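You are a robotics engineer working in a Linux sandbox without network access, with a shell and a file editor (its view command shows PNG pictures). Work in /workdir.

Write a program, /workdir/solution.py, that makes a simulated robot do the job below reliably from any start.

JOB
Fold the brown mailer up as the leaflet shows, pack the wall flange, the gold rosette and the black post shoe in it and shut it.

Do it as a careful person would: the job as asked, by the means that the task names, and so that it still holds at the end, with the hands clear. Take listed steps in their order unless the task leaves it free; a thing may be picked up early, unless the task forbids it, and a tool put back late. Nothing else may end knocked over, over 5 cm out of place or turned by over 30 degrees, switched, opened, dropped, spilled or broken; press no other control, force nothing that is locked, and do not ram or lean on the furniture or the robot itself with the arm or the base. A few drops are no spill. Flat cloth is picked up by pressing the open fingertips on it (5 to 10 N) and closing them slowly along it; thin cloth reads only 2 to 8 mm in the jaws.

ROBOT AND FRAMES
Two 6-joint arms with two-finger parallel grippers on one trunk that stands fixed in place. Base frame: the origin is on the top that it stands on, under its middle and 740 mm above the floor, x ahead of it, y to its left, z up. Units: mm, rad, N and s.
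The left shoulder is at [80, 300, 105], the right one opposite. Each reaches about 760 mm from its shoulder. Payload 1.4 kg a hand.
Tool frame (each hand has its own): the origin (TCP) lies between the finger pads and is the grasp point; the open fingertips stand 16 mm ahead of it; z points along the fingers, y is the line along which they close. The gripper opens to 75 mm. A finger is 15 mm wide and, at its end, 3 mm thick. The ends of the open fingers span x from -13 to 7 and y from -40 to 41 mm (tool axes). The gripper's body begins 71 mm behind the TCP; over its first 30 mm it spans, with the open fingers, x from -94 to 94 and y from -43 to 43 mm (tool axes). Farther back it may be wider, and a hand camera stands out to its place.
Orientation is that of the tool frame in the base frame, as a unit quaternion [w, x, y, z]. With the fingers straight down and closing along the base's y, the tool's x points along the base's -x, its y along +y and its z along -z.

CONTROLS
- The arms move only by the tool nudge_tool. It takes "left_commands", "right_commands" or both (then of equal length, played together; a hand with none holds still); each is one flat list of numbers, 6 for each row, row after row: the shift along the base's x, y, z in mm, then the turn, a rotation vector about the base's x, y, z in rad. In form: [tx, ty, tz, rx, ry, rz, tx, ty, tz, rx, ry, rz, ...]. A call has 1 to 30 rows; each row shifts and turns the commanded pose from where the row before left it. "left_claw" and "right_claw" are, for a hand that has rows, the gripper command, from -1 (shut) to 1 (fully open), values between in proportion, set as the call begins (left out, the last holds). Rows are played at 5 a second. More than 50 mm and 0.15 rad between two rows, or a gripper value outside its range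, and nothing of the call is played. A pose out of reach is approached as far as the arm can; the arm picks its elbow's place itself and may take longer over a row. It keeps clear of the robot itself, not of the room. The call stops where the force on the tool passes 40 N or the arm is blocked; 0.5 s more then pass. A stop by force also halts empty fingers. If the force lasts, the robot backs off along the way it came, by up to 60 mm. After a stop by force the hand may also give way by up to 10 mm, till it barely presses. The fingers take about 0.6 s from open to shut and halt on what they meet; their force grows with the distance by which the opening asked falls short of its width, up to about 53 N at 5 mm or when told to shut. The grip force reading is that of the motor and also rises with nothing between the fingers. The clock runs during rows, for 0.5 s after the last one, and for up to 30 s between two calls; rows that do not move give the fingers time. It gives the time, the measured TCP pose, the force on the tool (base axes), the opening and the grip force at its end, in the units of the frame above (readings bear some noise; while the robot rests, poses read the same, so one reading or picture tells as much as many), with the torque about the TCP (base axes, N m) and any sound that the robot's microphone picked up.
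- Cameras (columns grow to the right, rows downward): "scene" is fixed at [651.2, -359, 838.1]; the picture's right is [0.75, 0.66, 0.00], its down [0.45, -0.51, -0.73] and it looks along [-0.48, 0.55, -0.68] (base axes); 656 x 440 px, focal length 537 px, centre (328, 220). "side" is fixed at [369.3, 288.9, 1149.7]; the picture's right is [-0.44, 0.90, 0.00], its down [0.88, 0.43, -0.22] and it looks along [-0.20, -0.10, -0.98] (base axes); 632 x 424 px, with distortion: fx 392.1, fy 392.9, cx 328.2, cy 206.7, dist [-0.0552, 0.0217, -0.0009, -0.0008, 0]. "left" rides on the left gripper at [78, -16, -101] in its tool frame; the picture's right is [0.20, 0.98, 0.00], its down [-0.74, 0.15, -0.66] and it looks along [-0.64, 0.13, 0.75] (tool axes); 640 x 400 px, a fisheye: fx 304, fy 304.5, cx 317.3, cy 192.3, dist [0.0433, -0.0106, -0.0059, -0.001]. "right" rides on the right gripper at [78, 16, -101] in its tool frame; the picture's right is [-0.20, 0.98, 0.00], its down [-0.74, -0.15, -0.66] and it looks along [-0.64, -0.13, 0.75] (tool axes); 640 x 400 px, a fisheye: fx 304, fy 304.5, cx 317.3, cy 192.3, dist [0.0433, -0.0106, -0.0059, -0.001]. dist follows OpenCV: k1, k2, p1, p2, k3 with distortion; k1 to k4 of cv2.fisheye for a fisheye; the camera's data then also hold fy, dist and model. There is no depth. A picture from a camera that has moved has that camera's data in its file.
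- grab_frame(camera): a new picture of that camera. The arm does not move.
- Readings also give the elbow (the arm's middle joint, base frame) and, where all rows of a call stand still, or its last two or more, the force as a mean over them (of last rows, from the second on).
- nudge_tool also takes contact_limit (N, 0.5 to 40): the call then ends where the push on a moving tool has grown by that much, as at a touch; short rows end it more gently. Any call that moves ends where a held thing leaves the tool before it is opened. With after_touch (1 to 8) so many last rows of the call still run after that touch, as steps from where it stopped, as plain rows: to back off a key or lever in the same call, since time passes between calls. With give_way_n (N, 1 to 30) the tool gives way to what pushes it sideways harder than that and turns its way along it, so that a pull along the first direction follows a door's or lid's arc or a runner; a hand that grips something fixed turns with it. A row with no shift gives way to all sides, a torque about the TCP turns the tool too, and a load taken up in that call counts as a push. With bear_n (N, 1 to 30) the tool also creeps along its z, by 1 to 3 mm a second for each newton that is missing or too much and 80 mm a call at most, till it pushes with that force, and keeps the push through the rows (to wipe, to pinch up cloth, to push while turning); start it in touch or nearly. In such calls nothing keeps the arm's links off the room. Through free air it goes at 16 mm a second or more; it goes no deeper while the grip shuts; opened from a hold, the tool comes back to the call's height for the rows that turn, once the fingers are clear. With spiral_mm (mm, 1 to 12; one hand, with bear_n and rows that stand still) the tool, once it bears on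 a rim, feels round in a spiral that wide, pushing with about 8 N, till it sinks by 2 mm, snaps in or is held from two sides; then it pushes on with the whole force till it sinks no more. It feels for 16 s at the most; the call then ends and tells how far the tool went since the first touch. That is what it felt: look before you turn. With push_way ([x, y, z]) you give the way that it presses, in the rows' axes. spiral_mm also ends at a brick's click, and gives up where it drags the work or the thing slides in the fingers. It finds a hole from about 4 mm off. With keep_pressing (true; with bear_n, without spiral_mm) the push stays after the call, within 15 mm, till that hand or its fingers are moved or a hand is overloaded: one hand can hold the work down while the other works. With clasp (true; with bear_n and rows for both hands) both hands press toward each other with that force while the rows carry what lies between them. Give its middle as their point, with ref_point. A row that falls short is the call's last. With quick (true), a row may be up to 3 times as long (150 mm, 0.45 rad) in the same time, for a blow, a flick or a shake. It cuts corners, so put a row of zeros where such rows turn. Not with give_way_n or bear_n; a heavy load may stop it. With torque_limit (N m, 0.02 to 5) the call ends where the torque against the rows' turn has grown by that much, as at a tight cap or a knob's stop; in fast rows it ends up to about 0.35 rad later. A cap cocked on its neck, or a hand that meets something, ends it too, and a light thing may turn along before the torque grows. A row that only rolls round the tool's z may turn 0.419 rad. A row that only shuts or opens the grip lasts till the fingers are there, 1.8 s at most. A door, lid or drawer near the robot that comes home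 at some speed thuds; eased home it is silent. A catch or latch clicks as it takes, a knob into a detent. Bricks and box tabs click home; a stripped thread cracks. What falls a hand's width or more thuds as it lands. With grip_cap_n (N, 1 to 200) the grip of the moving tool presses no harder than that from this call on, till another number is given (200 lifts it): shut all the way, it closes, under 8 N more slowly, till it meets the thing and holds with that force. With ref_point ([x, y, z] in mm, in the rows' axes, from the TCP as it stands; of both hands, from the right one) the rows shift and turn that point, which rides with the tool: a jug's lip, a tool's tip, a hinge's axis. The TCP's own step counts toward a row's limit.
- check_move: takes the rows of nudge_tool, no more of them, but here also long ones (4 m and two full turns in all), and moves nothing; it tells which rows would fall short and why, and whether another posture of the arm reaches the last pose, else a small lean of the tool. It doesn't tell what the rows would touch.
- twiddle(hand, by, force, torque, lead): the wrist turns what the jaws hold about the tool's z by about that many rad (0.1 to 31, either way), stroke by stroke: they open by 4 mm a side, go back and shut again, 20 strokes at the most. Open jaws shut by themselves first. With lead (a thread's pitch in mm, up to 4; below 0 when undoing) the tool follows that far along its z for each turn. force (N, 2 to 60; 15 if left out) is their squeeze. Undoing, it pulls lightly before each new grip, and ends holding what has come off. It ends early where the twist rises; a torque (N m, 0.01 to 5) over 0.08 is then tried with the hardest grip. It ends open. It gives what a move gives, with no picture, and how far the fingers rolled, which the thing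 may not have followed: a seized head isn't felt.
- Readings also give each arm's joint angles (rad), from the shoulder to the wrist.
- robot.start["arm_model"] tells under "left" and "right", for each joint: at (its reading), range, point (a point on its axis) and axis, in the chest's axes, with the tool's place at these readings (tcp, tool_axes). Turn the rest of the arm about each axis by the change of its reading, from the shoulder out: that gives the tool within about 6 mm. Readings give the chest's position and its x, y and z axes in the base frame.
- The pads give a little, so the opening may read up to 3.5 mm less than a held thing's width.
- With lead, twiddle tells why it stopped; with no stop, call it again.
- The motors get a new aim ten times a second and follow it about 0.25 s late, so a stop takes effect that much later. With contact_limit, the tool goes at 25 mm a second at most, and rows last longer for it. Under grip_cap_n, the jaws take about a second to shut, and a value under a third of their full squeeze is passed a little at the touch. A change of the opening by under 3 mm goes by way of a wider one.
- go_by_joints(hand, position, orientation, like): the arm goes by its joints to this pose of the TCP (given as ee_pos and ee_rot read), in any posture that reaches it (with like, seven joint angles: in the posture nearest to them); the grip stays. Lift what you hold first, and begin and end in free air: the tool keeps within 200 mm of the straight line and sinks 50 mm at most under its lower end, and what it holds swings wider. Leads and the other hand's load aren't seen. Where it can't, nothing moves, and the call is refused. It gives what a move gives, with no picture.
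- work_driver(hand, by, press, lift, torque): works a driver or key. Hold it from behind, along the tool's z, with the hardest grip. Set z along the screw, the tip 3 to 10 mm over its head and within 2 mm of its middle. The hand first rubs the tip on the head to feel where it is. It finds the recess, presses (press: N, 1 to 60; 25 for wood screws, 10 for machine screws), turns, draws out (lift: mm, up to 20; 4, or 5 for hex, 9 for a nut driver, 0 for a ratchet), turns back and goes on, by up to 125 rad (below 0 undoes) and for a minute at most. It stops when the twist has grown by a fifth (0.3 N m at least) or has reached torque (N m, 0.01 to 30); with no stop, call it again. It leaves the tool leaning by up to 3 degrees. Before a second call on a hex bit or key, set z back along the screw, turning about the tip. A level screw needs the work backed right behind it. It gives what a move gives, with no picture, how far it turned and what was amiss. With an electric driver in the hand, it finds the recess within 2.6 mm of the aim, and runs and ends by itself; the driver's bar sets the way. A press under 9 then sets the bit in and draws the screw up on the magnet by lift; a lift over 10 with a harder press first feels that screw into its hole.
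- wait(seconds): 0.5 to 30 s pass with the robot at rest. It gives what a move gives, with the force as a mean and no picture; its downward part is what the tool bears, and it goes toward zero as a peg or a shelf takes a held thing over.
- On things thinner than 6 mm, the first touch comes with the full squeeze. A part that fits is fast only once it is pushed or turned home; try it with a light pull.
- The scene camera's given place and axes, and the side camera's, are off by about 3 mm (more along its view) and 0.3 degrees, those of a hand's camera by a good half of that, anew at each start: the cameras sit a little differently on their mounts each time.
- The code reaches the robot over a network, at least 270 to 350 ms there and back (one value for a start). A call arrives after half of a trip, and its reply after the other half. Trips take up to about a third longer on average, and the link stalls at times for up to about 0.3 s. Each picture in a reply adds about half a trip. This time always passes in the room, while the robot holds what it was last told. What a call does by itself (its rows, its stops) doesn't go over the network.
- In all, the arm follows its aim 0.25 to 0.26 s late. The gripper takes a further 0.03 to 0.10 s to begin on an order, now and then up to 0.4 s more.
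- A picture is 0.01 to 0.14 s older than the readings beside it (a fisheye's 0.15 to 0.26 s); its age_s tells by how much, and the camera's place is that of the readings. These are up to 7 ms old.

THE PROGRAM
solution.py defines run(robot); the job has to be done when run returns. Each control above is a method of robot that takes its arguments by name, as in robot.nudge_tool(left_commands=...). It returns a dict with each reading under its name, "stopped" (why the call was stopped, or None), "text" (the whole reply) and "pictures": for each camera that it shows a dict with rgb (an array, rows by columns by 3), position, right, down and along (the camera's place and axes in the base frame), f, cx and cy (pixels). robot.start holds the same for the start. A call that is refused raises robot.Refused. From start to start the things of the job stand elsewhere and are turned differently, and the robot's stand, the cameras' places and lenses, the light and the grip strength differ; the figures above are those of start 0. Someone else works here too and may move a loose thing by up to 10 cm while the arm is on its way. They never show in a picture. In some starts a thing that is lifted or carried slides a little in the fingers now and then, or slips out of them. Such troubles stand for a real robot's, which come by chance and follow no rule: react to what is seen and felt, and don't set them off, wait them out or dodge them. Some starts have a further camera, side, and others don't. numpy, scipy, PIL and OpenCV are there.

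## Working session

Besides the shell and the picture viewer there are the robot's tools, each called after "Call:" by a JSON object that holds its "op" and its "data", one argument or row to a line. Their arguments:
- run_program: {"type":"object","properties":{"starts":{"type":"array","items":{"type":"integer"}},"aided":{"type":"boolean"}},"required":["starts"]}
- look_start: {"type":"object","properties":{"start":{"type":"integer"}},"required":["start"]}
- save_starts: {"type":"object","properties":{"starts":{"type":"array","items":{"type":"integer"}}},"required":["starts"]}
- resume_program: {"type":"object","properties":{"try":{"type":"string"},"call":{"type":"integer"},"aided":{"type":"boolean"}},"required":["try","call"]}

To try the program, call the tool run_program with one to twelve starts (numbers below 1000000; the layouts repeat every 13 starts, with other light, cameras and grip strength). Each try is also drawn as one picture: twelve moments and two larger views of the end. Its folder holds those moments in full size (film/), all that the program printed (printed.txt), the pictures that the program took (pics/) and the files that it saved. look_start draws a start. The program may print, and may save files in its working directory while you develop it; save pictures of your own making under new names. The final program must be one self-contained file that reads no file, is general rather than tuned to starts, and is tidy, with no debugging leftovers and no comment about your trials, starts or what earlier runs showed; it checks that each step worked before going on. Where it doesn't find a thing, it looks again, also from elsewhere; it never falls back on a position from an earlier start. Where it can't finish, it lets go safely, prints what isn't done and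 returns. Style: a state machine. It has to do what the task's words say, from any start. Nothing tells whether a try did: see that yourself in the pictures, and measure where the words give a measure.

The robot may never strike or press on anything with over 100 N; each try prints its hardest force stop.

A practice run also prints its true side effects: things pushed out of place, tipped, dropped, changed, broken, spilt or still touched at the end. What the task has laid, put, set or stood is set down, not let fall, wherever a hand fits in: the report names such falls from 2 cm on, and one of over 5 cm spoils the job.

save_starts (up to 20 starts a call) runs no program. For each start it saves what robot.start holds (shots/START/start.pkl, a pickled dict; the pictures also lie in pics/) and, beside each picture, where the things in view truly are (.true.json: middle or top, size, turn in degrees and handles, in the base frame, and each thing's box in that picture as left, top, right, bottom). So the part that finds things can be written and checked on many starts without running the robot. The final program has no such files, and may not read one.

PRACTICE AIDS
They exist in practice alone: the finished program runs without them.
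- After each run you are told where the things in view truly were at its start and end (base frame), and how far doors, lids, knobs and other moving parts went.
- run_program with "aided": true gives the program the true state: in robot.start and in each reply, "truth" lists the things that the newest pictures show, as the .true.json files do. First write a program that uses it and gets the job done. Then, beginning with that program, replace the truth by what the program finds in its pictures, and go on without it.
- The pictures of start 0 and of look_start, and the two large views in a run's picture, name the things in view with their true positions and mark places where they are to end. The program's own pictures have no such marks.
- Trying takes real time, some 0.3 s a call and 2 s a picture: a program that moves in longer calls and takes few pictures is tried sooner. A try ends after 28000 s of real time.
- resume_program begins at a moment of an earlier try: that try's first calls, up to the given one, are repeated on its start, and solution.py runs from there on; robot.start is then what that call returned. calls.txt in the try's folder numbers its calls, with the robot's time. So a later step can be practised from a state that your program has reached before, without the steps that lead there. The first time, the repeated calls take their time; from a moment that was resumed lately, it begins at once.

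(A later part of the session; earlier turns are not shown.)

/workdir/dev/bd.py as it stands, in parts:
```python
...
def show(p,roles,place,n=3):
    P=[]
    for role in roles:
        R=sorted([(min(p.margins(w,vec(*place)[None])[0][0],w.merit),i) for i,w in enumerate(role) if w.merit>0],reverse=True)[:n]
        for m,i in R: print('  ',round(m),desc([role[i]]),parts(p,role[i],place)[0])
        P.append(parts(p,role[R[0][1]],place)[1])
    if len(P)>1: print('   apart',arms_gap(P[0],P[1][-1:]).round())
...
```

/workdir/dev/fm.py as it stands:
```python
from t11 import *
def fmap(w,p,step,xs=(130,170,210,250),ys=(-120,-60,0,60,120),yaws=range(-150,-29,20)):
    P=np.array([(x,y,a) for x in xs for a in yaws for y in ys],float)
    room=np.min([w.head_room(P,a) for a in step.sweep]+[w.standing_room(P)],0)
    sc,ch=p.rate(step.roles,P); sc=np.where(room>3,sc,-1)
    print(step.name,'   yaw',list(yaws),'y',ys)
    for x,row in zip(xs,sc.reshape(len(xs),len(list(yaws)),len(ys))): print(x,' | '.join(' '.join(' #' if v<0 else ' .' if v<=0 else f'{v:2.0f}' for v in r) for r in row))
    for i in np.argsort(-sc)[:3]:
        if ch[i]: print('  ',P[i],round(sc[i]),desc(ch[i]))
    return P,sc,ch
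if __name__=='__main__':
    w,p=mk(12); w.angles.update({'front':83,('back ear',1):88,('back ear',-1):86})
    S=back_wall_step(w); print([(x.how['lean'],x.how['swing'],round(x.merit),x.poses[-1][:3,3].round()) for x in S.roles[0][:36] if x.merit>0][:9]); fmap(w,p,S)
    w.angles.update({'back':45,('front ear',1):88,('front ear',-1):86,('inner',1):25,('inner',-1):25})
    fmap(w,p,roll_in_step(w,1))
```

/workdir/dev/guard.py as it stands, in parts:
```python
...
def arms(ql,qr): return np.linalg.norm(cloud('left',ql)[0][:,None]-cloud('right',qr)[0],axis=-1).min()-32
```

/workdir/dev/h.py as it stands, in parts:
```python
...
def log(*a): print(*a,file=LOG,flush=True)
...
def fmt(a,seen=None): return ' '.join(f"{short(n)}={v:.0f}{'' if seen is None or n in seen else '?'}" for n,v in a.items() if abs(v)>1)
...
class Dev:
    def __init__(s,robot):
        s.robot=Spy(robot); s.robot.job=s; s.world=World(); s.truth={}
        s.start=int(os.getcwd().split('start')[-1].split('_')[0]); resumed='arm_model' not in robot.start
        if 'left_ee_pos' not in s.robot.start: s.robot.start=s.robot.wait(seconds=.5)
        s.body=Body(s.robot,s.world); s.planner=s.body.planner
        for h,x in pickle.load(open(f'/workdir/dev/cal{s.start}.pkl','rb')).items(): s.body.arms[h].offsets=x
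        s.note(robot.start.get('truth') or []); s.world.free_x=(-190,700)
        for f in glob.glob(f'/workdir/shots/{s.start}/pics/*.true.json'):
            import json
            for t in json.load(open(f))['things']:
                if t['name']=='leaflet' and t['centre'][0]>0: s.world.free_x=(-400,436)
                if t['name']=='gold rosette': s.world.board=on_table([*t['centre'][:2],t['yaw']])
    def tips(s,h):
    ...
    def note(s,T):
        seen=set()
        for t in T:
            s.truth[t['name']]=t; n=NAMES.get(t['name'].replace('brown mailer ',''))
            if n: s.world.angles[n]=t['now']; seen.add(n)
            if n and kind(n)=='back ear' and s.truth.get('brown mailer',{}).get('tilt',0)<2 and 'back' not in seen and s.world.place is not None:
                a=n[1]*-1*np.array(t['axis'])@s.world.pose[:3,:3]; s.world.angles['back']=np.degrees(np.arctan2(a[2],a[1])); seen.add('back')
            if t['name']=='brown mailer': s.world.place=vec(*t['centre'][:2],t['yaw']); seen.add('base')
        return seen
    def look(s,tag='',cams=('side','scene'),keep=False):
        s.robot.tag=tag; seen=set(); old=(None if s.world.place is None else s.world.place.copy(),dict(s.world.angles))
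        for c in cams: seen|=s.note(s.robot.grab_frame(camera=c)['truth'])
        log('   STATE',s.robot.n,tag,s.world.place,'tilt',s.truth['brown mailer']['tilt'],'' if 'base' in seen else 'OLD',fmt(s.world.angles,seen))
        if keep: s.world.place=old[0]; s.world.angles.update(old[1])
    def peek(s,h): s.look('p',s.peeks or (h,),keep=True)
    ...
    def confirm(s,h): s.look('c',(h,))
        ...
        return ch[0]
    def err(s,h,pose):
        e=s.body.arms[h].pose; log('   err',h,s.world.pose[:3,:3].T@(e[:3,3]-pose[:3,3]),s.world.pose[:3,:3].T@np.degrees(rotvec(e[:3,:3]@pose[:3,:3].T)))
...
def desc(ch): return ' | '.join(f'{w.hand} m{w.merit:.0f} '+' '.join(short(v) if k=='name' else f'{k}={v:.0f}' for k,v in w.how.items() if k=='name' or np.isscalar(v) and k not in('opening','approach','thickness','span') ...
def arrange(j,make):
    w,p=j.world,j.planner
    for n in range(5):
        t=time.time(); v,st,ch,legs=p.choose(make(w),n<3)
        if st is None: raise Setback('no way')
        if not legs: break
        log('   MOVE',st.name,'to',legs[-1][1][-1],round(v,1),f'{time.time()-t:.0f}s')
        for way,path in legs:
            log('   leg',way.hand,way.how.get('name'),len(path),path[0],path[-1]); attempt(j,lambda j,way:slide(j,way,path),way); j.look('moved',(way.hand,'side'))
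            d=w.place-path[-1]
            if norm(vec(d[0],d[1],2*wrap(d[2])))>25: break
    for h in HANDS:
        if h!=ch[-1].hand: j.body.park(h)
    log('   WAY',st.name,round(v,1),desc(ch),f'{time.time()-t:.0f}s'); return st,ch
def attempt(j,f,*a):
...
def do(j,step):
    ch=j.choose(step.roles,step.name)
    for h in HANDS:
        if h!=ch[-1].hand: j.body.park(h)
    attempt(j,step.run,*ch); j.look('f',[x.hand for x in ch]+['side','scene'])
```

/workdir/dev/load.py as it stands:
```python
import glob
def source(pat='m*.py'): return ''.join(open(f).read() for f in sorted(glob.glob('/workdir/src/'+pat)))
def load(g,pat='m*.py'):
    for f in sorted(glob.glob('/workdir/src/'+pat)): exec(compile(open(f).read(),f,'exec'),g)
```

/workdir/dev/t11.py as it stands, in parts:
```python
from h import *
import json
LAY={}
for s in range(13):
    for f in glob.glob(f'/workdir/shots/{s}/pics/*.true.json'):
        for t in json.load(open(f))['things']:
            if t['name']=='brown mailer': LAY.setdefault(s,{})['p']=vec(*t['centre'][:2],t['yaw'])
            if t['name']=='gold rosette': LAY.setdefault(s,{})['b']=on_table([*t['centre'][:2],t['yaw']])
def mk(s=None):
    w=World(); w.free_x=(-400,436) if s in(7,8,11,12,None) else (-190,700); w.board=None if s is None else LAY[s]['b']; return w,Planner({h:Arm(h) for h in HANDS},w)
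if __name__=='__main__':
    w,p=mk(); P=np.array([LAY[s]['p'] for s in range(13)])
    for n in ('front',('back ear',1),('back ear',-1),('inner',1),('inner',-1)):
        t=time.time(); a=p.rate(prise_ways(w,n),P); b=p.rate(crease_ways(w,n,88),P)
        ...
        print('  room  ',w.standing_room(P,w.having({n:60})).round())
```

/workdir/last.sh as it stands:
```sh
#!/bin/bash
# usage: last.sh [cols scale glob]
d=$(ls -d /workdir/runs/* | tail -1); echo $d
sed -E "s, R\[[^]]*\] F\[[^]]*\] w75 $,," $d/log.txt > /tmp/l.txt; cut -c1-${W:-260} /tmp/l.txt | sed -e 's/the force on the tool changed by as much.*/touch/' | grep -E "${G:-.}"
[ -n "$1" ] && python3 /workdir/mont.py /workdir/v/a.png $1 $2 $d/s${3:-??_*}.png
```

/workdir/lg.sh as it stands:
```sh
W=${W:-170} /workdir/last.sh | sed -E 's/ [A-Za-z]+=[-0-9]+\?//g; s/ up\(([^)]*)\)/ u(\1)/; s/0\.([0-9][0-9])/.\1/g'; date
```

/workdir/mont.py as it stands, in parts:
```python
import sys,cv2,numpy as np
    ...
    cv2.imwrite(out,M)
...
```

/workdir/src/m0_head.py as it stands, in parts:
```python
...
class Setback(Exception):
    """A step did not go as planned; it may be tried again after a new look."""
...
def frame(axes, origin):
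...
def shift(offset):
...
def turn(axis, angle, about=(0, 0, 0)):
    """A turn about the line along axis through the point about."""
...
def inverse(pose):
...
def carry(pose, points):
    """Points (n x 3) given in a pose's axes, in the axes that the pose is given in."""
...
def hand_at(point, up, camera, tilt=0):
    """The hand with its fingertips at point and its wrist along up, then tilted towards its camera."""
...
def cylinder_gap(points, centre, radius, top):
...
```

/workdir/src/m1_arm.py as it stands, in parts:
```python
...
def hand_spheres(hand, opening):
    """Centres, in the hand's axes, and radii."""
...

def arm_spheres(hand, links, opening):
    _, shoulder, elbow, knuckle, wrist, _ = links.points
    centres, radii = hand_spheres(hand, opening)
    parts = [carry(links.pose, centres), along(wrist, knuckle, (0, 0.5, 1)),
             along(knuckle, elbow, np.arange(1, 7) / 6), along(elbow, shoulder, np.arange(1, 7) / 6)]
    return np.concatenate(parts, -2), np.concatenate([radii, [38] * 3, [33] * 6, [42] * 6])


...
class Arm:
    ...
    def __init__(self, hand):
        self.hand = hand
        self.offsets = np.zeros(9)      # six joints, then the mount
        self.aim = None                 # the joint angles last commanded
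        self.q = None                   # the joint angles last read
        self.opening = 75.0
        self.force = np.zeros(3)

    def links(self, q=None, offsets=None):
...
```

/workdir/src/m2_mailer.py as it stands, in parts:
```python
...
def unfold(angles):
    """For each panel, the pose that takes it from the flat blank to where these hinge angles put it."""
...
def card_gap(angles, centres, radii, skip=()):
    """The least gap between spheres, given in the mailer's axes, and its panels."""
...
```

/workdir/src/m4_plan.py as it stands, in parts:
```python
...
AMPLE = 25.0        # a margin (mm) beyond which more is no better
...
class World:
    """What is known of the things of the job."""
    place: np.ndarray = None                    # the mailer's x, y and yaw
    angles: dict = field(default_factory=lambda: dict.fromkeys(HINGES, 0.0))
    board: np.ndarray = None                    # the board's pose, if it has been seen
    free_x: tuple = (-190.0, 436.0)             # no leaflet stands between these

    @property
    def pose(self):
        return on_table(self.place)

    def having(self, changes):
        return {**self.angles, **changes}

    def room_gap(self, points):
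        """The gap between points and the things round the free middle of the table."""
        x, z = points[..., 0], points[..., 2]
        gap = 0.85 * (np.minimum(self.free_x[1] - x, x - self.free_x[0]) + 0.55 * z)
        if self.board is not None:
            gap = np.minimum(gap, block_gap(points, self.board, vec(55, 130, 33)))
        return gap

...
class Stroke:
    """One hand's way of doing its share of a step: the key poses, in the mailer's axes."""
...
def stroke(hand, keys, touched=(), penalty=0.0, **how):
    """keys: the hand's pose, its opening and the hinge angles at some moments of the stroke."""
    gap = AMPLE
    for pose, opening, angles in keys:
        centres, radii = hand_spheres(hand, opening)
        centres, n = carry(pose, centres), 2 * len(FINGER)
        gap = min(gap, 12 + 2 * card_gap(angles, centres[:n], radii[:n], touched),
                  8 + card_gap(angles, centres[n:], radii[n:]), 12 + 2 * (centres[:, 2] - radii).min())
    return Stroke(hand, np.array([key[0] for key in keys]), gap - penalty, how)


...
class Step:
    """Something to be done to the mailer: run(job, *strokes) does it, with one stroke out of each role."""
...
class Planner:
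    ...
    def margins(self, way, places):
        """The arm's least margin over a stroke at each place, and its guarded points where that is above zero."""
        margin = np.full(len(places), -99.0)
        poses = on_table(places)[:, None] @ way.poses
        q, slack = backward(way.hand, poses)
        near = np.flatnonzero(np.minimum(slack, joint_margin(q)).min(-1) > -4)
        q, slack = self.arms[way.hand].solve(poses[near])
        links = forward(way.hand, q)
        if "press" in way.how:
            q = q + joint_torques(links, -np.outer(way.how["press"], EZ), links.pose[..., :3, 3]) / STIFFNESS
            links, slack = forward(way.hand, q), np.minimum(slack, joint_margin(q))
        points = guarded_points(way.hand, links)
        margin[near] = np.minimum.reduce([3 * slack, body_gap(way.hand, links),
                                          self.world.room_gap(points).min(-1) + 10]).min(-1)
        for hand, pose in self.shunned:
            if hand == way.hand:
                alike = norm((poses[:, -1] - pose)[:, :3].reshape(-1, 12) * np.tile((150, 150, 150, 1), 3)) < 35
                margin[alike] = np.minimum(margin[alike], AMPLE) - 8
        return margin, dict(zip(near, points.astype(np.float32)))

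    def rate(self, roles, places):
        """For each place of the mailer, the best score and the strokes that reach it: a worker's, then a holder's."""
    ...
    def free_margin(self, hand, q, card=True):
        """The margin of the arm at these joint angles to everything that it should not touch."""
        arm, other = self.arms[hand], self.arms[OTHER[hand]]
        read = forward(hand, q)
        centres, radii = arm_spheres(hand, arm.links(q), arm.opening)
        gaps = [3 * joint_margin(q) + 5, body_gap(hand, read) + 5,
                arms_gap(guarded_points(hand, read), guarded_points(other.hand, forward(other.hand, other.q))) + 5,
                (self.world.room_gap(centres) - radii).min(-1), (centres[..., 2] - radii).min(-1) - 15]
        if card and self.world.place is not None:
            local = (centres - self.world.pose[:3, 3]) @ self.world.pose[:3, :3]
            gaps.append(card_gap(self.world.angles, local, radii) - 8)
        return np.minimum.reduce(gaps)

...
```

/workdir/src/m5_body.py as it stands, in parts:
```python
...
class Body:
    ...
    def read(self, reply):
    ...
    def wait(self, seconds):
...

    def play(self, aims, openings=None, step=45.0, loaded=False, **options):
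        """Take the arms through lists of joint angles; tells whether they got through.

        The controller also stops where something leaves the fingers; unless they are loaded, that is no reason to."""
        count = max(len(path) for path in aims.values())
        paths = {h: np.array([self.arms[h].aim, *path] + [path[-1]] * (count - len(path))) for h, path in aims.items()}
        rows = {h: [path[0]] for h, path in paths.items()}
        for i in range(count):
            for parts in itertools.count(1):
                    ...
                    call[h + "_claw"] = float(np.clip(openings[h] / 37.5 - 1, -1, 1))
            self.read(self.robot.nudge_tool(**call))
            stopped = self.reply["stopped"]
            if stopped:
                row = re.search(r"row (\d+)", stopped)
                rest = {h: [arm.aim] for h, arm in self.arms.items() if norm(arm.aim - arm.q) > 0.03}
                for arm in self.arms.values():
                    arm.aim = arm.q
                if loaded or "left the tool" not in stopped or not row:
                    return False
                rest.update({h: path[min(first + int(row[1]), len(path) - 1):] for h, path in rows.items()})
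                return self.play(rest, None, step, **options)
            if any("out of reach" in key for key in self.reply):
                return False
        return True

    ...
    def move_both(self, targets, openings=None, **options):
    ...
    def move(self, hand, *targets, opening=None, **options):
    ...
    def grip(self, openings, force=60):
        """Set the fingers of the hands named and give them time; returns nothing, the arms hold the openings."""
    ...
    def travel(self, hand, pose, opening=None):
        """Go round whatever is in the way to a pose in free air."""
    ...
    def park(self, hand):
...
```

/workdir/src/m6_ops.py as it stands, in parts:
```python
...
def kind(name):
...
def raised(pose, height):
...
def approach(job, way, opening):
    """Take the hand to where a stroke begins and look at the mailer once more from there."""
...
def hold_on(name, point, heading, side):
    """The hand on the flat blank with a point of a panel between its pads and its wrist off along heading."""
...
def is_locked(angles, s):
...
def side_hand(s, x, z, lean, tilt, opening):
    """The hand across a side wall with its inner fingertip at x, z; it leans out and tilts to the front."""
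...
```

```bash
cd /workdir; python3 - <<'E'
s=open('src/m4_plan.py').read()
s=s.replace('''    board: np.ndarray = None                    # the board's pose, if it has been seen
''','''    board: np.ndarray = None                    # the board's pose, if it has been seen
    parts: dict = field(default_factory=dict)   # the middle of each part's underside, as last seen
''')
s=s.replace('''    def room_gap(self, points):
        """The gap between points and the things round the free middle of the table."""''','''    def room_gap(self, points, board=True):
        """The gap between points and the things round the free middle of the table."""''').replace("        if self.board is not None:\n            gap = np.minimum(gap, block_gap","        if board and self.board is not None:\n            gap = np.minimum(gap, block_gap")
s=s.replace("self.world.room_gap(points).min(-1) + 10]).min(-1)","self.world.room_gap(points, \"part\" not in way.how).min(-1) + 10]).min(-1)")
s=s.replace('''        centres, radii = arm_spheres(hand, arm.links(q), arm.opening)
''','''        centres, radii = arm_spheres(hand, arm.links(q), arm.opening, arm.loaded)
''')
open('src/m4_plan.py','w').write(s)
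s=open('src/m1_arm.py').read()
s=s.replace("def arm_spheres(hand, links, opening):","def arm_spheres(hand, links, opening, loaded):")
s=s.replace('''    centres, radii = hand_spheres(hand, opening)
    parts =''','''    centres, radii = hand_spheres(hand, opening)
    if loaded:
        centres, radii = np.vstack([centres, -5 * EZ]), np.append(radii, opening / 2)
    parts =''')
s=s.replace("        self.opening = 75.0\n","        self.opening = 75.0\n        self.loaded = False             # whether it carries a part\n")
open('src/m1_arm.py','w').write(s)
s=open('src/m5_body.py').read()
s=s.replace("step=45.0, loaded=False, **options","step=45.0, **options").replace('if loaded or "left the tool"','if any(self.arms[h].loaded for h in aims) or "left the tool"')
open('src/m5_body.py','w').write(s)
s=open('src/m6_ops.py').read()
s+='''

# ------------------------------------------------------------------------------------- packing

@dataclass
class Part:
    width: float
    height: float
    berth: tuple        # where it goes in the mailer, if it is not there yet


PARTS = {"wall flange": Part(54, 17, (43, 21)), "gold rosette": Part(50, 17, (-44, 22)), "black post shoe": Part(48, 16, (0, -15))}


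def round_part(heading, tilt):
    """The hand round a part that stands on the origin."""
    return hand_at(vec(0, 0, 2.5 + 7.5 * sin(abs(tilt))), EZ, vec(cos(heading), sin(heading), 0), tilt)


def pick_ways(world, name, tilt):
    """Ways to take a part from where it lies; their poses are given in the base frame."""
    ways = []
    for hand, heading in itertools.product(HANDS, range(0, 360, 15)):
        pose = shift(world.parts[name]) @ round_part(heading, tilt)
        centres, radii = hand_spheres(hand, 75)
        centres = carry(pose, centres)
        gaps = [cylinder_gap(centres, at, PARTS[other].width / 2, at[2] + PARTS[other].height) - radii
                for other, at in world.parts.items() if other != name]
        gap = min(np.min(gaps, initial=AMPLE), card_gap(world.angles, carry(inverse(world.pose), centres), radii))
        ways.append(Stroke(hand, np.array([raised(pose, 55), pose]), min(AMPLE, 8 + gap), dict(part=name)))
    return ways


def pack_step(planner, name):
    """Beside a side wall the hand leans inwards to fit, and the part comes down on its inner edge first."""
    world, part, ways = planner.world, PARTS[name], []
    x, y = part.berth
    leaning = shift((x, y, CARD)) @ turn(EY, -15 * np.sign(x), (-np.sign(x) * part.width / 2, 0, 0))
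    for tilt in 29 + 0.62 * y + np.arange(-9, 4, 3):
        picks = pick_ways(world, name, tilt)
        hands = [hand for hand in HANDS if planner.rate([[pick for pick in picks if pick.hand == hand]], np.zeros((1, 3)))[0][0] > 5]
        for hand, skew in itertools.product(hands, (-8, 0, 8)):
            pose = leaning @ round_part(skew - 90, tilt)
            keys = [(raised(pose, height), part.width + 6, world.angles) for height in (85, 40, 0)]
            ways.append(stroke(hand, keys, ("base",), part=name, tilt=tilt))
    return Step(f"pack the {name}", pack, [ways], [world.angles])


def pack(job, way):
    body, world, hand, name = job.body, job.world, way.hand, way.how["part"]
    arm, width = body.arms[hand], PARTS[name].width
    picks = [pick for pick in pick_ways(world, name, way.how["tilt"]) if pick.hand == hand]
    over, around = body.planner.rate([picks], np.zeros((1, 3)))[1][0][0].poses
    job.busy[hand] = way
    body.travel(hand, over, 75)
    job.confirm(hand)
    body.move(hand, raised(around, 20), around, around, step=20)
    body.grip({hand: 0}, 30)
    if abs(arm.opening + 1 - width) > 5:
        body.move(hand, around, around, over, opening=75)
        raise Setback(f"the {name} is not between the pads")
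    arm.loaded = True
    body.move(hand, raised(around, 10), over, step=20)
    body.wait(1)
    poses = approach(job, way, None)
    body.move(hand, poses[1], raised(poses[2], 8), step=25)
    body.move(hand, poses[2], raised(poses[2], -3), step=6)
    arm.loaded = False
    body.grip({hand: width + 6})
    job.peek(hand)
    body.move(hand, raised(poses[2], 10), poses[1], poses[0], step=25)
'''
open('src/m6_ops.py','w').write(s)
s=open('dev/h.py').read()
s=s.replace("            if t['name']=='brown mailer': s.world.place","            if t['name'] in PARTS: s.world.parts[t['name']]=vec(*t['centre'][:2],t['foot_top_z'][0])\n            if t['name']=='brown mailer': s.world.place")
s=s.replace("                if t['name']=='gold rosette': s.world.board","                if t['name'] in PARTS and t['name'] not in s.world.parts: s.world.parts[t['name']]=vec(*t['centre'][:2],15)\n                if t['name']=='gold rosette': s.world.board")
s=s.replace("    def err(s,h,pose):","    def parts(s): log('   PARTS',[(n[:6],carry(inverse(s.world.pose),p[None])[0].round(),s.truth[n]['tilt']) for n,p in s.world.parts.items() if n in s.truth])\n    def err(s,h,pose):")
s=s.replace("s.truth={}\n","s.truth={}; s.busy={}\n",1)
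s+='''
def tray(w):
    w.angles.update({'front':87,'back':84}); w.angles.update({(p,s):90 for p in ('outer','top','inner','front ear','back ear') for s in (1,-1)})
'''
open('dev/h.py','w').write(s)
s=open('dev/t11.py').read()
s=s.replace("            if t['name']=='gold rosette'","            if t['name'] in PARTS: LAY.setdefault(s,{}).setdefault('parts',{})[t['name']]=vec(*t['centre'][:2],15)\n            if t['name']=='gold rosette'")
s=s.replace("LAY[s]['b']; return","LAY[s]['b']; w.parts={} if s is None else dict(LAY[s]['parts']); return")
open('dev/t11.py','w').write(s)
E
cd dev; cat > t23.py <<'E'
from bd import *
for s in (12,0,3,6,7,8,10,11):
    w,p=mk(s); tray(w); w.place=vec(225,0,-90); out=[]
    for n in PARTS:
        if n not in w.parts: continue
        S=pack_step(p,n); sc,ch=p.rate(S.roles,w.place[None]); out.append((sc.round(),ch[0] and desc(ch[0])[:22]))
    print(s,out)
E
time python3 t23.py; cd ..; cat > solution.py <<'E'
import sys; sys.path.insert(0,'/workdir/dev')
from h import *
@guarded
def run(j):
    j.look('a',('side','scene'))
    w=j.world; tray(w)
    for n in PARTS:
        do(j,pack_step(j.planner,n)); j.parts()
    j.body.park(LEFT);j.body.park(RIGHT)
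    j.look('parked')
E
```

```text
Traceback (most recent call last):
  File "/workdir/dev/t23.py", line 6, in <module>
    S=pack_step(p,n); sc,ch=p.rate(S.roles,w.place[None]); out.append((sc.round(),ch[0] and desc(ch[0])[:22]))
                                                                                            ~~~~^^^^^^^
  File "/workdir/dev/h.py", line 81, in desc
    def desc(ch): return ' | '.join(f'{w.hand} m{w.merit:.0f} '+' '.join(short(v) if k=='name' else f'{k}={v:.0f}' for k,v in w.how.items() if k=='name' or np.isscalar(v) and k not in('opening','approach','thickness','span'))+f' {w.poses[1][:3,3].round()}' for w in ch)
                         ~~~~~~~~~~^^^^^^^^^^^^^^^^^^^^^^^^^^^^^^^^^^^^^^^^^^^^^^^^^^^^^^^^^^^^^^^^^^^^^^^^^^^^^^^^^^^^^^^^^^^^^^^^^^^^^^^^^^^^^^^^^^^^^^^^^^^^^^^^^^^^^^^^^^^^^^^^^^^^^^^^^^^^^^^^^^^^^^^^^^^^^^^^^^^^^^^^^^^^^^^^^^^^^^^^^^^^^^^^^^^^^^^^^^^^^^^^^^^^^^^^^^
  File "/workdir/dev/h.py", line 81, in <genexpr>
    def desc(ch): return ' | '.join(f'{w.hand} m{w.merit:.0f} '+' '.join(short(v) if k=='name' else f'{k}={v:.0f}' for k,v in w.how.items() if k=='name' or np.isscalar(v) and k not in('opening','approach','thickness','span'))+f' {w.poses[1][:3,3].round()}' for w in ch)
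                                                                ~~~~~~~~^^^^^^^^^^^^^^^^^^^^^^^^^^^^^^^^^^^^^^^^^^^^^^^^^^^^^^^^^^^^^^^^^^^^^^^^^^^^^^^^^^^^^^^^^^^^^^^^^^^^^^^^^^^^^^^^^^^^^^^^^^^^^^^^^^^^^^^^^^^^^^^^^^^^^^^^^
  File "/workdir/dev/h.py", line 81, in <genexpr>
    def desc(ch): return ' | '.join(f'{w.hand} m{w.merit:.0f} '+' '.join(short(v) if k=='name' else f'{k}={v:.0f}' for k,v in w.how.items() if k=='name' or np.isscalar(v) and k not in('opening','approach','thickness','span'))+f' {w.poses[1][:3,3].round()}' for w in ch)
                                                                                                          ^^^^^^^
ValueError: Unknown format code 'f' for object of type 'str'

real	0m1.388s
user	0m1.371s
sys	0m0.072s
```

```bash
cd /workdir/dev; sed -i "s/'thickness','span'))/'thickness','span','part'))/" h.py; time python3 t23.py 2>&1 | cut -c1-220
```

```text
12 [(array([27.]), 'right m24 tilt=36 [40.'), (array([28.]), 'right m24 tilt=37 [-41'), (array([24.]), 'right m21 tilt=17 [  0')]
0 [(array([28.]), 'left m24 tilt=36 [40. '), (array([27.]), 'left m24 tilt=37 [-41.'), (array([24.]), 'left m21 tilt=17 [  0.')]
3 [(array([28.]), 'left m24 tilt=36 [40. '), (array([27.]), 'left m24 tilt=37 [-41.'), (array([24.]), 'left m21 tilt=17 [  0.')]
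6 [(array([28.]), 'left m24 tilt=36 [40. '), (array([27.]), 'left m24 tilt=37 [-41.'), (array([24.]), 'left m21 tilt=17 [  0.')]
7 [(array([27.]), 'right m24 tilt=36 [40.'), (array([28.]), 'right m24 tilt=37 [-41'), (array([24.]), 'right m21 tilt=17 [  0')]
8 [(array([27.]), 'right m24 tilt=36 [40.'), (array([28.]), 'right m24 tilt=37 [-41'), (array([0.]), None)]
10 [(array([28.]), 'left m24 tilt=36 [40. '), (array([27.]), 'left m24 tilt=37 [-41.'), (array([24.]), 'left m21 tilt=17 [  0.')]
11 [(array([27.]), 'right m24 tilt=36 [40.'), (array([28.]), 'right m24 tilt=37 [-41'), (array([24.]), 'right m21 tilt=17 [  0')]
real	0m18.561s
user	0m18.712s
sys	0m0.044s
```

Call:
{"op": "resume_program", "data": {
  "try": "063_start12",
  "call": 479,
  "aided": true
}}

```text
start 12: the program ran to its end; ended at 1124 s after 58 calls; force stops 0; side effects: none; picture: runs/065_start12/film.png
truly, at the start (base frame, mm): brown mailer middle [132.0, -75.0, 2.0], turned -97.0 degrees; wall flange middle [171.0, -455.0, 24.0], turned -122.0 degrees; brown mailer inside top [136.0, -76.0, 3.0], turned -97.0 degrees; gold rosette middle [243.0, -500.0, 24.0], turned -122.0 degrees; black post shoe middle [315.0, -545.0, 23.0], turned -122.0 degrees; order board middle [243.0, -500.0, 8.0], turned -122.0 degrees; brown mailer left lid wing middle [326.0, 16.0, 2.0], turned to 0.0 degrees (shut 90.0, open 0.0); brown mailer left inner wall middle [157.0, 134.0, 2.0], turned to 0.0 degrees (shut 90.0, open 0.0); brown mailer left back ear middle [236.0, 33.0, 2.0], turned to 0.0 degrees (shut 90.0, open 0.0); brown mailer left wall top middle [152.0, 96.0, 2.0], turned to 0.0 degrees (shut 90.0, open 0.0); brown mailer left outer wall middle [148.0, 58.0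, 2.0], turned to -0.0 degrees (shut 90.0, open 0.0); brown mailer right inner wall middle [108.0, -285.0, 2.0], turned to 0.0 degrees (shut 90.0, open 0.0); brown mailer right wall top middle [112.0, -247.0, 2.0], turned to 0.0 degrees (shut 90.0, open 0.0); brown mailer lid middle [314.0, -97.0, 2.0], turned to -0.0 degrees (shut 90.0, open 0.0); brown mailer tuck flap middle [400.0, -107.0, 2.0], turned to -0.0 degrees (shut 90.0, open 0.0); leaflet middle [540.0, -106.0, 133.0], turned -89.0 degrees
truly, at the end (base frame, mm): brown mailer middle [221.0, 7.0, 2.0], turned -87.0 degrees; wall flange middle [239.0, -37.0, 12.0], turned -134.0 degrees; brown mailer inside top [225.0, 7.0, 3.0], turned -87.0 degrees; gold rosette middle [244.0, 53.0, 12.0], turned -30.0 degrees; black post shoe middle [211.0, 6.0, 11.0], turned -30.0 degrees; order board middle [243.0, -500.0, 8.0], turned -122.0 degrees; brown mailer left lid wing middle [286.0, 123.0, 126.0], turned to 0.4 degrees (shut 90.0, open 0.0); brown mailer right lid wing middle [296.0, -103.0, 126.0], turned to 0.5 degrees (shut 90.0, open 0.0); brown mailer left wall top middle [217.0, 102.0, 73.0], turned to 90.1 degrees (shut 90.0, open 0.0); brown mailer right wall top middle [226.0, -89.0, 73.0], turned to 89.0 degrees (shut 90.0, open 0.0); brown mailer left outer wall middle [217.0, 105.0, 37.0], turned to 89.6 degrees (shut 90.0, open 0.0); brown mailer right back ear middle [261.0, -87.0, 38.0], turned to 89.5 degrees (shut 90.0, open 0.0); brown mailer left inner wall middle [217.0, 98.0, 38.0], turned to 89.3 degrees (shut 90.0, open 0.0); brown mailer right outer wall middle [226.0, -92.0, 37.0], turned to 89.6 degrees (shut 90.0, open 0.0); brown mailer right inner wall middle [226.0, -85.0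, 38.0], turned to 90.4 degrees (shut 90.0, open 0.0); brown mailer left front ear middle [184.0, 100.0, 37.0], turned to 89.5 degrees (shut 90.0, open 0.0)
truly, parts that move: brown mailer left lid wing turns from 90 (shut) to 0 (open) degrees: 0 at the start, 0 to 0.4 on the way, 0.4 at the end; brown mailer left inner wall turns from 90 (shut) to 0 (open) degrees: 0 at the start, 0 to 89.3 on the way, 89.3 at the end; brown mailer left back ear turns from 90 (shut) to 0 (open) degrees: 0 at the start, 0 to 89.5 on the way, 89.5 at the end; brown mailer left wall top turns from 90 (shut) to 0 (open) degrees: 0 at the start, 0 to 90.1 on the way, 90.1 at the end; brown mailer left outer wall turns from 90 (shut) to 0 (open) degrees: -0 at the start, -0 to 89.6 on the way, 89.6 at the end; brown mailer right inner wall turns from 90 (shut) to 0 (open) degrees: 0 at the start, 0 to 90.4 on the way, 90.4 at the end; brown mailer right wall top turns from 90 (shut) to 0 (open) degrees: 0 at the start, 0 to 89 on the way, 89 at the end; brown mailer lid turns from 90 (shut) to 0 (open) degrees: -0 at the start, -0.4 to -0 on the way, -0.4 at the end
```

```bash
cd /workdir; ./lg.sh | grep -v STATE; d=$(ls -d runs/* | tail -1); python3 mont.py v/a.png 2 0.9 $(ls $d/*_p.png) $(ls $d/*side_parked.png)
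```

```text
/workdir/runs/065_start12
   WAY pack the wall flange [27.3] right m24 tilt=36 [40. 21. 57.] 0.0s
3 R (423,-80,75.4)(496,-64,75.6) u(.12,-.58,.81) F(1,1,1) w75.0 g0 
5 R (422,-81,21.6)(495,-65,21.6) u(.12,-.57,.81) F(-1,-0,-0) w75.0 g0 
6 R (432,-78,20.4)(484,-67,20.4) u(.13,-.58,.81) F(-0,0,0) w53.0 g27 
7 R (430,-77,73.1)(482,-66,72.8) u(.13,-.58,.81) F(0,1,-2) w53.0 g28 
9 R (-110,-118,412.3)(-92,-70,398.1) u(.94,-.33,.09) F(0,1,0) w53.0 g28 
10 R (12,20,92.7)(63,21,106.2) u(-.20,-.59,.79) F(-3,2,1) w53.0 g27 
13 R (13,20,15.7)(64,21,29.3) u(-.20,-.59,.79) F(2,0,-1) w53.0 g28 
14 R (13,20,9.0)(64,20,22.6) u(-.20,-.59,.79) F(-0,-1,3) w53.0 g28 
15 R (10,22,9.6)(68,22,25.0) u(-.20,-.60,.78) F(-0,-1,0) w60.0 g0 
17 R (10,22,89.2)(68,23,105.6) u(-.22,-.59,.78) F(1,0,-1) w60.0 g0 
   PARTS [('wall f', array([42., 14.,  3.]), 0), ('gold r', array([507.,  -5.,  15.]), 0), ('black ', array([556.,  65.,  15.]), 0)]
   WAY pack the gold rosette [28.1] right m25 tilt=37 [-41.  22.  56.] 0.0s
21 R (511,31,77.2)(507,-44,77.3) u(-.60,.03,.80) F(-0,1,1) w74.8 g0 
23 R (510,30,21.7)(507,-44,22.0) u(-.60,.03,.80) F(0,0,2) w74.8 g0 
24 R (509,18,21.5)(507,-30,21.7) u(-.60,.03,.80) F(0,-1,1) w47.9 g28 
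25 R (508,19,71.0)(506,-29,71.6) u(-.60,.03,.80) F(1,0,-2) w47.9 g27 
27 R (-63,21,105.0)(-17,21,93.3) u(.20,-.60,.78) F(2,-1,-1) w47.9 g27 
30 R (-64,22,28.7)(-18,22,16.6) u(.21,-.60,.77) F(-0,-0,1) w47.9 g27 
31 R (-66,23,21.7)(-19,23,9.2) u(.21,-.60,.77) F(0,-0,1) w47.9 g28 
32 R (-72,24,25.1)(-18,24,10.0) u(.22,-.61,.76) F(-0,0,1) w56.0 g0 
34 R (-68,22,103.3)(-13,23,89.4) u(.20,-.60,.78) F(1,0,-1) w56.0 g0 
   PARTS [('wall f', array([42., 14.,  3.]), 0), ('gold r', array([-45.,  25.,   3.]), 0), ('black ', array([556.,  65.,  15.]), 0)]
   WAY pack the black post shoe [24.2] right m21 tilt=17 [  0. -15.  48.] 0.0s
38 R (556,247,241.9)(580,181,215.6) u(-.67,-.47,.57) F(1,2,1) w75.2 g0 
39 R (558,105,75.4)(555,30,75.4) u(-.30,.01,.95) F(-1,1,0) w75.2 g0 
41 R (559,102,20.3)(555,27,20.5) u(-.30,.02,.95) F(0,-1,2) w75.2 g0 
42 R (556,88,18.0)(554,41,18.0) u(-.29,.01,.96) F(0,-1,0) w46.4 g28 
43 R (557,87,68.6)(555,41,68.9) u(-.29,.02,.96) F(-0,0,-1) w46.4 g28 
45 R (-23,-13,89.9)(23,-13,90.0) u(-.00,-.29,.96) F(3,-2,-2) w46.4 g27 
48 R (-25,-15,17.1)(21,-15,16.9) u(.00,-.29,.96) F(0,1,1) w46.4 g28 
49 R (-24,-15,6.8)(22,-14,6.8) u(.00,-.29,.96) F(1,-0,2) w46.4 g27 
50 R (-29,-15,5.9)(26,-14,5.5) u(.01,-.29,.96) F(1,-1,0) w54.3 g0 
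52 R (-28,-14,86.8)(26,-14,87.0) u(-.00,-.28,.96) F(-0,-0,-1) w54.3 g0 
   PARTS [('wall f', array([45., 16.,  3.]), 0), ('gold r', array([-45.,  25.,   3.]), 0), ('black ', array([  0., -10.,   3.]), 0)]
56 R (430,93,147.3)(477,66,147.6) u(-.22,-.36,.91) F(-2,-1,-2) w54.3 g0 
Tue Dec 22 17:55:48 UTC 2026
```

```bash
cd /workdir/dev; cat > t24.py <<'E'
from bd import *
w,p=mk(12); tray(w); w.place=vec(225,0,-90)
def wing_pose(s,ang,spot,heading,side):
    n=('wing',s); wd,d=spot
    return unfold(ang)[n]@hold_on(n,(wd,s*(65.5-d)),-s*heading,side)
for place in ((225,0,-90),(260,0,-90)):
  print(place)
  for s,hand in ((1,RIGHT),):
    for side in (1,-1):
      for spot in ((36,62),):
        for heading in (0,20,40,60,75,90):
            row=[]
            for wa,la in ((0,0),(45,0),(90,0),(90,20),(90,45),(90,60),(120,0),(145,0)):
                A=w.having({('wing',1):wa,('wing',-1):min(wa,90),'lid':la}); P=wing_pose(s,A,spot,heading,side)
                k=stroke(hand,[(P,3,A)],(('wing',s),)); m=p.margins(k,vec(*place)[None])[0][0]; row.append(f'{m:4.0f}/{k.merit:3.0f}')
            P=wing_pose(s,w.angles,spot,heading,side)
            print(side,f'{heading:3d}',*row,P[:3,3].round(),'cam',P[:3,0].round(1))
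print('tuck from side')
for s,hand in ((1,RIGHT),):
  for la in (0,25,45):
    for side in (1,-1):
      for heading in (90,70,50,110):
        row=[]
        for ta in (0,35,70,105,140):
            A=w.having({'tuck':ta,'lid':la}); P=unfold(A)['tuck']@hold_on('tuck',(35,s*58),s*heading,side)
            k=stroke(hand,[(P,3,A)],('tuck',)); m=p.margins(k,vec(225,0,-90)[None])[0][0]; row.append(f'{m:4.0f}/{k.merit:3.0f}')
        print(la,side,f'{heading:3d}',*row,P[:3,3].round())
E
python3 t24.py
```

```text
(225, 0, -90)
1   0  -99/ 25   -2/ 25   19/ 21  -99/-21  -99/-132  -99/-178  -99/ -8  -99/ 24 [123.  70. 134.] cam [ 0.  -0.1 -1. ]
1  20   54/ 25   39/ 25   63/ 25   11/ 25  -99/-88  -99/-160  -99/ 25  -99/ 18 [123.  70. 134.] cam [ 0.3 -0.1 -0.9]
1  40   77/ 25   48/ 25   84/ 25   43/ 25  -99/-14  -99/-109    3/ 21  -99/ -0 [123.  70. 134.] cam [ 0.6 -0.1 -0.8]
1  60   51/ 14   85/  3   65/-13   68/-13   32/-13  -99/-29   13/ -3  -99/-18 [123.  70. 134.] cam [ 0.9 -0.1 -0.5]
1  75   28/  4   48/ -8   34/-19   77/-19   34/-19   30/-19   10/-11  -99/-20 [123.  70. 134.] cam [ 1.  -0.  -0.3]
1  90    1/-12    1/-14    1/ -9   52/ -9   60/ -9   27/ -9    2/-15    2/-11 [123.  70. 134.] cam [ 1. -0. -0.]
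-1   0  -99/ 25  -99/ 25  -99/-10  -99/-10  -99/-99  -99/-172  -99/ -7  -99/ 16 [123.  70. 134.] cam [0.  0.1 1. ]
-1  20   54/ 25  -99/ 25   52/ 23   12/ -9  -99/-37  -99/-119  -12/ 22  -99/ 25 [123.  70. 134.] cam [-0.3  0.1  0.9]
-1  40   72/ 25  -99/ 25   36/ 25   46/ 25  -21/-10  -99/-60   12/ 25  -99/ 23 [123.  70. 134.] cam [-0.6  0.1  0.8]
-1  60   44/ 25  -99/ 25   11/ 25   56/ 25   20/  3  -18/-11   17/ 25  -99/ 13 [123.  70. 134.] cam [-0.9  0.1  0.5]
-1  75   23/ 18  -99/ 25  -11/ 25   35/ 25   31/ 25   14/ -4   13/ 25  -99/  1 [123.  70. 134.] cam [-1.   0.   0.3]
-1  90    0/  4  -99/ 25  -99/ 25   10/ 25   37/ 25   27/  1    3/  9   -2/ -2 [123.  70. 134.] cam [-1.  0.  0.]
(260, 0, -90)
1   0  -99/ 25    1/ 25   43/ 21  -99/-21  -99/-132  -99/-178  -99/ -8  -99/ 24 [123.  70. 134.] cam [ 0.  -0.1 -1. ]
1  20   53/ 25   61/ 25   90/ 25   28/ 25  -99/-88  -99/-160   -8/ 25  -99/ 18 [123.  70. 134.] cam [ 0.3 -0.1 -0.9]
1  40   72/ 25   74/ 25  113/ 25   70/ 25    7/-14  -99/-109   18/ 21  -99/ -0 [123.  70. 134.] cam [ 0.6 -0.1 -0.8]
1  60   45/ 14   97/  3   71/-13   96/-13   57/-13   15/-29   17/ -3  -99/-18 [123.  70. 134.] cam [ 0.9 -0.1 -0.5]
1  75   21/  4   45/ -8   33/-19   87/-19   56/-19   53/-19    8/-11  -99/-20 [123.  70. 134.] cam [ 1.  -0.  -0.3]
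1  90   -6/-12   -7/-14   -7/ -9   55/ -9   85/ -9   50/ -9   -6/-15   -5/-11 [123.  70. 134.] cam [ 1. -0. -0.]
-1   0  -99/ 25  -99/ 25  -99/-10  -99/-10  -99/-99  -99/-172  -99/ -7  -99/ 16 [123.  70. 134.] cam [0.  0.1 1. ]
-1  20   54/ 25  -99/ 25   -4/ 23  -99/ -9  -99/-37  -99/-119    8/ 22  -99/ 25 [123.  70. 134.] cam [-0.3  0.1  0.9]
-1  40   73/ 25  -99/ 25    3/ 25   27/ 25  -99/-10  -99/-60   26/ 25  -99/ 23 [123.  70. 134.] cam [-0.6  0.1  0.8]
-1  60   49/ 25  -99/ 25  -99/ 25   22/ 25   57/  3   12/-11   23/ 25  -99/ 13 [123.  70. 134.] cam [-0.9  0.1  0.5]
-1  75   28/ 18  -99/ 25  -99/ 25    7/ 25   50/ 25   57/ -4   13/ 25  -99/  1 [123.  70. 134.] cam [-1.   0.   0.3]
-1  90    1/  4  -99/ 25  -99/ 25  -99/ 25   33/ 25   55/  1   -2/  9   -9/ -2 [123.  70. 134.] cam [-1.  0.  0.]
tuck from side
0 1  90   35/ 19   43/ 21   23/ 25    3/ 19  -99/ -4 [ 58.  50. 157.]
0 1  70   70/ 25  112/ 25   35/ 25  -99/ 25  -99/ -5 [ 58.  50. 157.]
0 1  50   64/ 25  153/ 25   58/ 25  -99/ 25  -99/ -5 [ 58.  50. 157.]
0 1 110  -99/  6  -99/ 19  -99/ 10  -99/ -4  -99/-17 [ 58.  50. 157.]
0 -1  90  -99/  4  -99/-17    6/ -3   35/-14   35/ -8 [ 58.  50. 157.]
0 -1  70  -99/ 18    4/ -3   36/ 11    8/ -1  -99/ -9 [ 58.  50. 157.]
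0 -1  50    7/ 25   10/ 25   39/ 25  -10/ 25  -99/ -8 [ 58.  50. 157.]
0 -1 110  -99/-20  -99/-12  -99/-14  -99/-13   35/-15 [ 58.  50. 157.]
25 1  90   41/ 19   15/ 21   -6/ 25  -99/ 19  -99/ -4 [ 58.  16. 143.]
25 1  70  115/ 25   44/ 25   -9/ 25  -99/ 11  -99/-13 [ 58.  16. 143.]
25 1  50  127/ 25   68/ 25   -6/ 25  -99/ -2  -99/-12 [ 58.  16. 143.]
25 1 110  -99/  6  -99/ 19  -99/ 10  -99/ -4  -99/-17 [ 58.  16. 143.]
25 -1  90  -99/  4  -99/-17   19/ -3   20/-14   19/ -8 [ 58.  16. 143.]
25 -1  70  -99/ 18   25/ -3   -3/ 11  -99/ -1  -99/ -9 [ 58.  16. 143.]
25 -1  50  -10/ 25   17/ 25   -9/ 25  -99/ 25  -99/-13 [ 58.  16. 143.]
25 -1 110  -99/-20  -99/-12  -99/-14   27/-13   63/-15 [ 58.  16. 143.]
45 1  90    9/ 19   -9/ 21  -99/ 25  -99/ 19  -99/ -4 [ 58.  -6. 122.]
45 1  70   53/ 25   -0/ 25  -99/ 25  -99/-13  -99/-13 [ 58.  -6. 122.]
45 1  50   65/ 25   15/ 25  -99/ 25  -99/-17  -99/-52 [ 58.  -6. 122.]
45 1 110  -99/  6  -99/ 19  -99/ 10  -99/ -4  -99/-17 [ 58.  -6. 122.]
45 -1  90  -99/  5   -0/-17    0/ -3    0/-14   -0/ -8 [ 58.  -6. 122.]
45 -1  70   -7/ 18   -6/ -3  -99/ 11  -99/ -1  -99/-41 [ 58.  -6. 122.]
45 -1  50  -99/ 25    1/ 25  -99/ 25  -99/  5  -99/-83 [ 58.  -6. 122.]
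45 -1 110  -99/-20  -99/-12   13/-14   52/-13   64/-15 [ 58.  -6. 122.]
```

```bash
cd /workdir; cat >> src/m6_ops.py <<'E'


# ------------------------------------------------------------------------------------ shutting

def touching(axes, angles, name, spot, across=(-3, 3)):
    """The hand, turned like axes, with a fingertip's corner on a spot of a panel's outer face."""
    panel, pose = PANELS[name], unfold(angles)[name]
    point = carry(pose, np.array([panel.hinge + spot[0] * panel.out + spot[1] * panel.axis - CARD / 2 * EZ]))[0]
    corners = np.array([(x, y, 0) for x in (-7.5, 7.5) for y in across]) @ axes.T
    weights = np.exp(corners @ pose[:3, 2])
    return frame(axes, point - weights @ corners / weights.sum())


def wing_step(world):
    """Both hands push a wing in with shut fingertips, and then draw the lid down by them."""
    roles = []
    course = ((0, 0), (22, 2), (45, 4), (70, 6), (95, 8), (96, 22), (96, 37), (96, 52))        # wings, lid
    states = [world.having({("wing", 1): wing, ("wing", -1): wing, "lid": lid}) for wing, lid in course]
    for s in (1, -1):
        roles.append([])
        for hand, lean, first, last in itertools.product(HANDS, (40, 52, 64), (-18, -8), (0, 15)):
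            tilts = np.interp([wing for wing, _ in course], (20, 95), (first, last))
            axes = [side_hand(s, 0, 0, lean, tilt, 0)[:3, :3] for tilt in tilts]
            poses = [touching(turned, angles, ("wing", s), (48, -s * 5)) for turned, angles in zip(axes, states)]
            poses = [shift((s * 30, 22, 20)) @ poses[0], shift((0, 14, 0)) @ poses[0], *poses, shift((s * 45, 0, 25)) @ poses[-1]]
            roles[-1].append(stroke(hand, list(zip(poses, [0] * 11, states[:1] * 2 + states + states[-1:])), (("wing", s),),
                                    lean=lean, first=first, last=last))
    return Step("fold in the wings", fold_wings, roles, states)


def fold_wings(job, *ways):
    body = job.body
    for way in ways:
        approach(job, way, 0)
    poses = {way.hand: job.world.pose @ way.poses for way in ways}
    for a, b in ((1, 4), (4, 5), (5, 7), (7, 8), (8, 10)):
        body.move_both({hand: list(path[a:b]) + [path[b - 1]] for hand, path in poses.items()}, step=12)
        job.peek(LEFT)
    body.wait(4)
    body.move_both({hand: path[10:] for hand, path in poses.items()}, step=15)
    job.world.angles.update({("wing", 1): 88, ("wing", -1): 88, "lid": 45})


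def tuck_step(world):
    """One finger folds the tuck and draws it down behind the front wall; the other then presses the lid."""
    ways, first, opening = [], world.angles["lid"], 60.0
    course = [(world.angles["tuck"], first, 54)] + [(tuck, max(first, 46), 50) for tuck in (30, 55, 80)] + [(104, 52, 48), (105, 62, 42), (103, 72, 32)]
    states = [world.having({"tuck": tuck, "lid": lid}) for tuck, lid, _ in course]
    for hand, s, lean, last, x in itertools.product(HANDS, (1, -1), (30, 42, 54), (25, 35), (0, 25)):
        upright = hand_at(np.zeros(3), vec(s * sin(lean), 0, cos(lean)), vec(s * cos(lean), 0, -sin(lean)))
        front = -np.sign(upright[1, 1]) * (opening / 2 + vec(0, 3))
        pitches = np.interp([tuck for tuck, _, _ in course], (30, 104), (0, last))
        poses = [touching((turn(EX, pitch) @ upright)[:3, :3], angles, "tuck", (depth, s * x), front)
                 for pitch, angles, (_, _, depth) in zip(pitches, states, course)]
        keys = list(zip([raised(poses[0], 25), *poses], [opening] * 8, states[:1] + states))
        ways.append(stroke(hand, keys, ("tuck",), x / 10, s=s, lean=lean, last=last, x=x, opening=opening))
    return Step("tuck in the flap", tuck_in, [ways], states)


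def tuck_in(job, way):
    body, hand = job.body, way.hand
    poses = approach(job, way, way.how["opening"])
    for pose in poses[1:]:
        body.move(hand, pose, pose, step=10)
        job.peek(hand)
E
cd dev; cat > t25.py <<'E'
from bd import *
w,p=mk(12); tray(w); w.place=vec(222,5,-88)
S=wing_step(w); print(p.rate(S.roles,w.place[None])[0]); show(p,S.roles,w.place,3)
w.angles.update({("wing", 1): 88, ("wing", -1): 88, "lid": 45})
S=tuck_step(w); print(p.rate(S.roles,w.place[None])[0]); show(p,S.roles,w.place,5)
E
python3 t25.py | cut -c1-170
```

```text
[8.3]
   5 right m25 lean=40 first=-8 last=15 [135.  94. 141.] J4@0=2 slack=2 
   5 right m25 lean=40 first=-8 last=0 [135.  94. 141.] J4@0=2 slack=2 
   4 right m25 lean=52 first=-8 last=15 [135.  94. 141.] J4@0=1 slack=1 
   10 left m25 lean=40 first=-8 last=15 [-135.   94.  141.] J4@0=3 slack=3 
   10 left m25 lean=40 first=-8 last=0 [-135.   94.  141.] J4@0=3 slack=3 
   9 left m25 lean=52 first=-8 last=15 [-135.   94.  141.] J4@0=3 slack=3 base=60@10p8
   apart [234. 201. 194. 185. 170. 150. 127. 121. 119. 121. 165.]
[28.6]
   25 right m25 s=1 lean=54 last=35 x=0 [ -4.  -5. 206.] J3@7=24 slack=20 pole=51@7p7
   25 right m25 s=1 lean=42 last=35 x=0 [ -6.  -5. 205.] J4@0=27 slack=27 pole=43@7p7
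   25 right m25 s=1 lean=42 last=25 x=0 [ -6.  -5. 205.] J4@0=27 slack=27 pole=56@7p7
   25 right m25 s=1 lean=30 last=35 x=0 [ -6.  -5. 204.] J4@0=13 slack=13 pole=46@7p7
   25 right m25 s=1 lean=30 last=25 x=0 [ -6.  -5. 204.] J4@0=13 slack=13 pole=59@7p7
```

```bash
cd /workdir; sed -i 's/(40, 52, 64), (-18, -8), (0, 15))/(40, 52, 64), (-8, -2, 4), (0, 15))/; s/shift((s \* 30, 22, 20)) @ poses\[0\]/shift((s * 40, 14, 0)) @ poses[0]/' src/m6_ops.py; cat > solution.py <<'E'
import sys; sys.path.insert(0,'/workdir/dev')
from h import *
@guarded
def run(j):
    j.look('a',('side','scene')); j.peeks=('side','scene')
    w=j.world; tray(w)
    do(j,wing_step(w))
    if w.angles['wing',1]>80 and w.angles['wing',-1]>80: do(j,tuck_step(w))
E
python3 - <<'E'
s=open('/workdir/dev/h.py').read()
s=s.replace("""        log('   STATE',s.robot.n,tag,s.world.place,'tilt',s.truth['brown mailer']['tilt'],'' if 'base' in seen else 'OLD',fmt(s.world.angles,seen))""","""        A={n:v for n,v in s.world.angles.items() if not(is_locked(s.world.angles,1) and is_locked(s.world.angles,-1)) or kind(n) in('front','back','lid','tuck','wing')}
        log('   STATE',s.robot.n,tag,s.world.place,'tilt',s.truth['brown mailer']['tilt'],'' if 'base' in seen else 'OLD',fmt(A,seen))""")
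s=s.replace("if h!=ch[-1].hand: j.body.park(h)\n    attempt","if h not in [c.hand for c in ch]: j.body.park(h)\n    attempt")
open('/workdir/dev/h.py','w').write(s)
E
cd dev; python3 t25.py | cut -c1-170 | head -8
```

```text
[29.5]
   25 right m25 lean=52 first=4 last=15 [136.  94. 142.] J4@0=21 slack=16 
   25 right m25 lean=52 first=4 last=0 [136.  94. 142.] J4@0=21 slack=21 upper=43@10p8
   25 right m25 lean=52 first=-2 last=15 [135.  94. 141.] J4@0=13 slack=13 
   25 left m25 lean=52 first=4 last=15 [-136.   94.  142.] J3@9=19 slack=13 base=60@10p8
   25 left m25 lean=52 first=4 last=0 [-136.   94.  142.] J4@0=22 slack=22 upper=40@10p8
   25 left m25 lean=52 first=-2 last=15 [-135.   94.  141.] J4@0=13 slack=13 base=60@10p8
   apart [251. 215. 209. 200. 185. 165. 143. 138. 136. 138. 182.]
```

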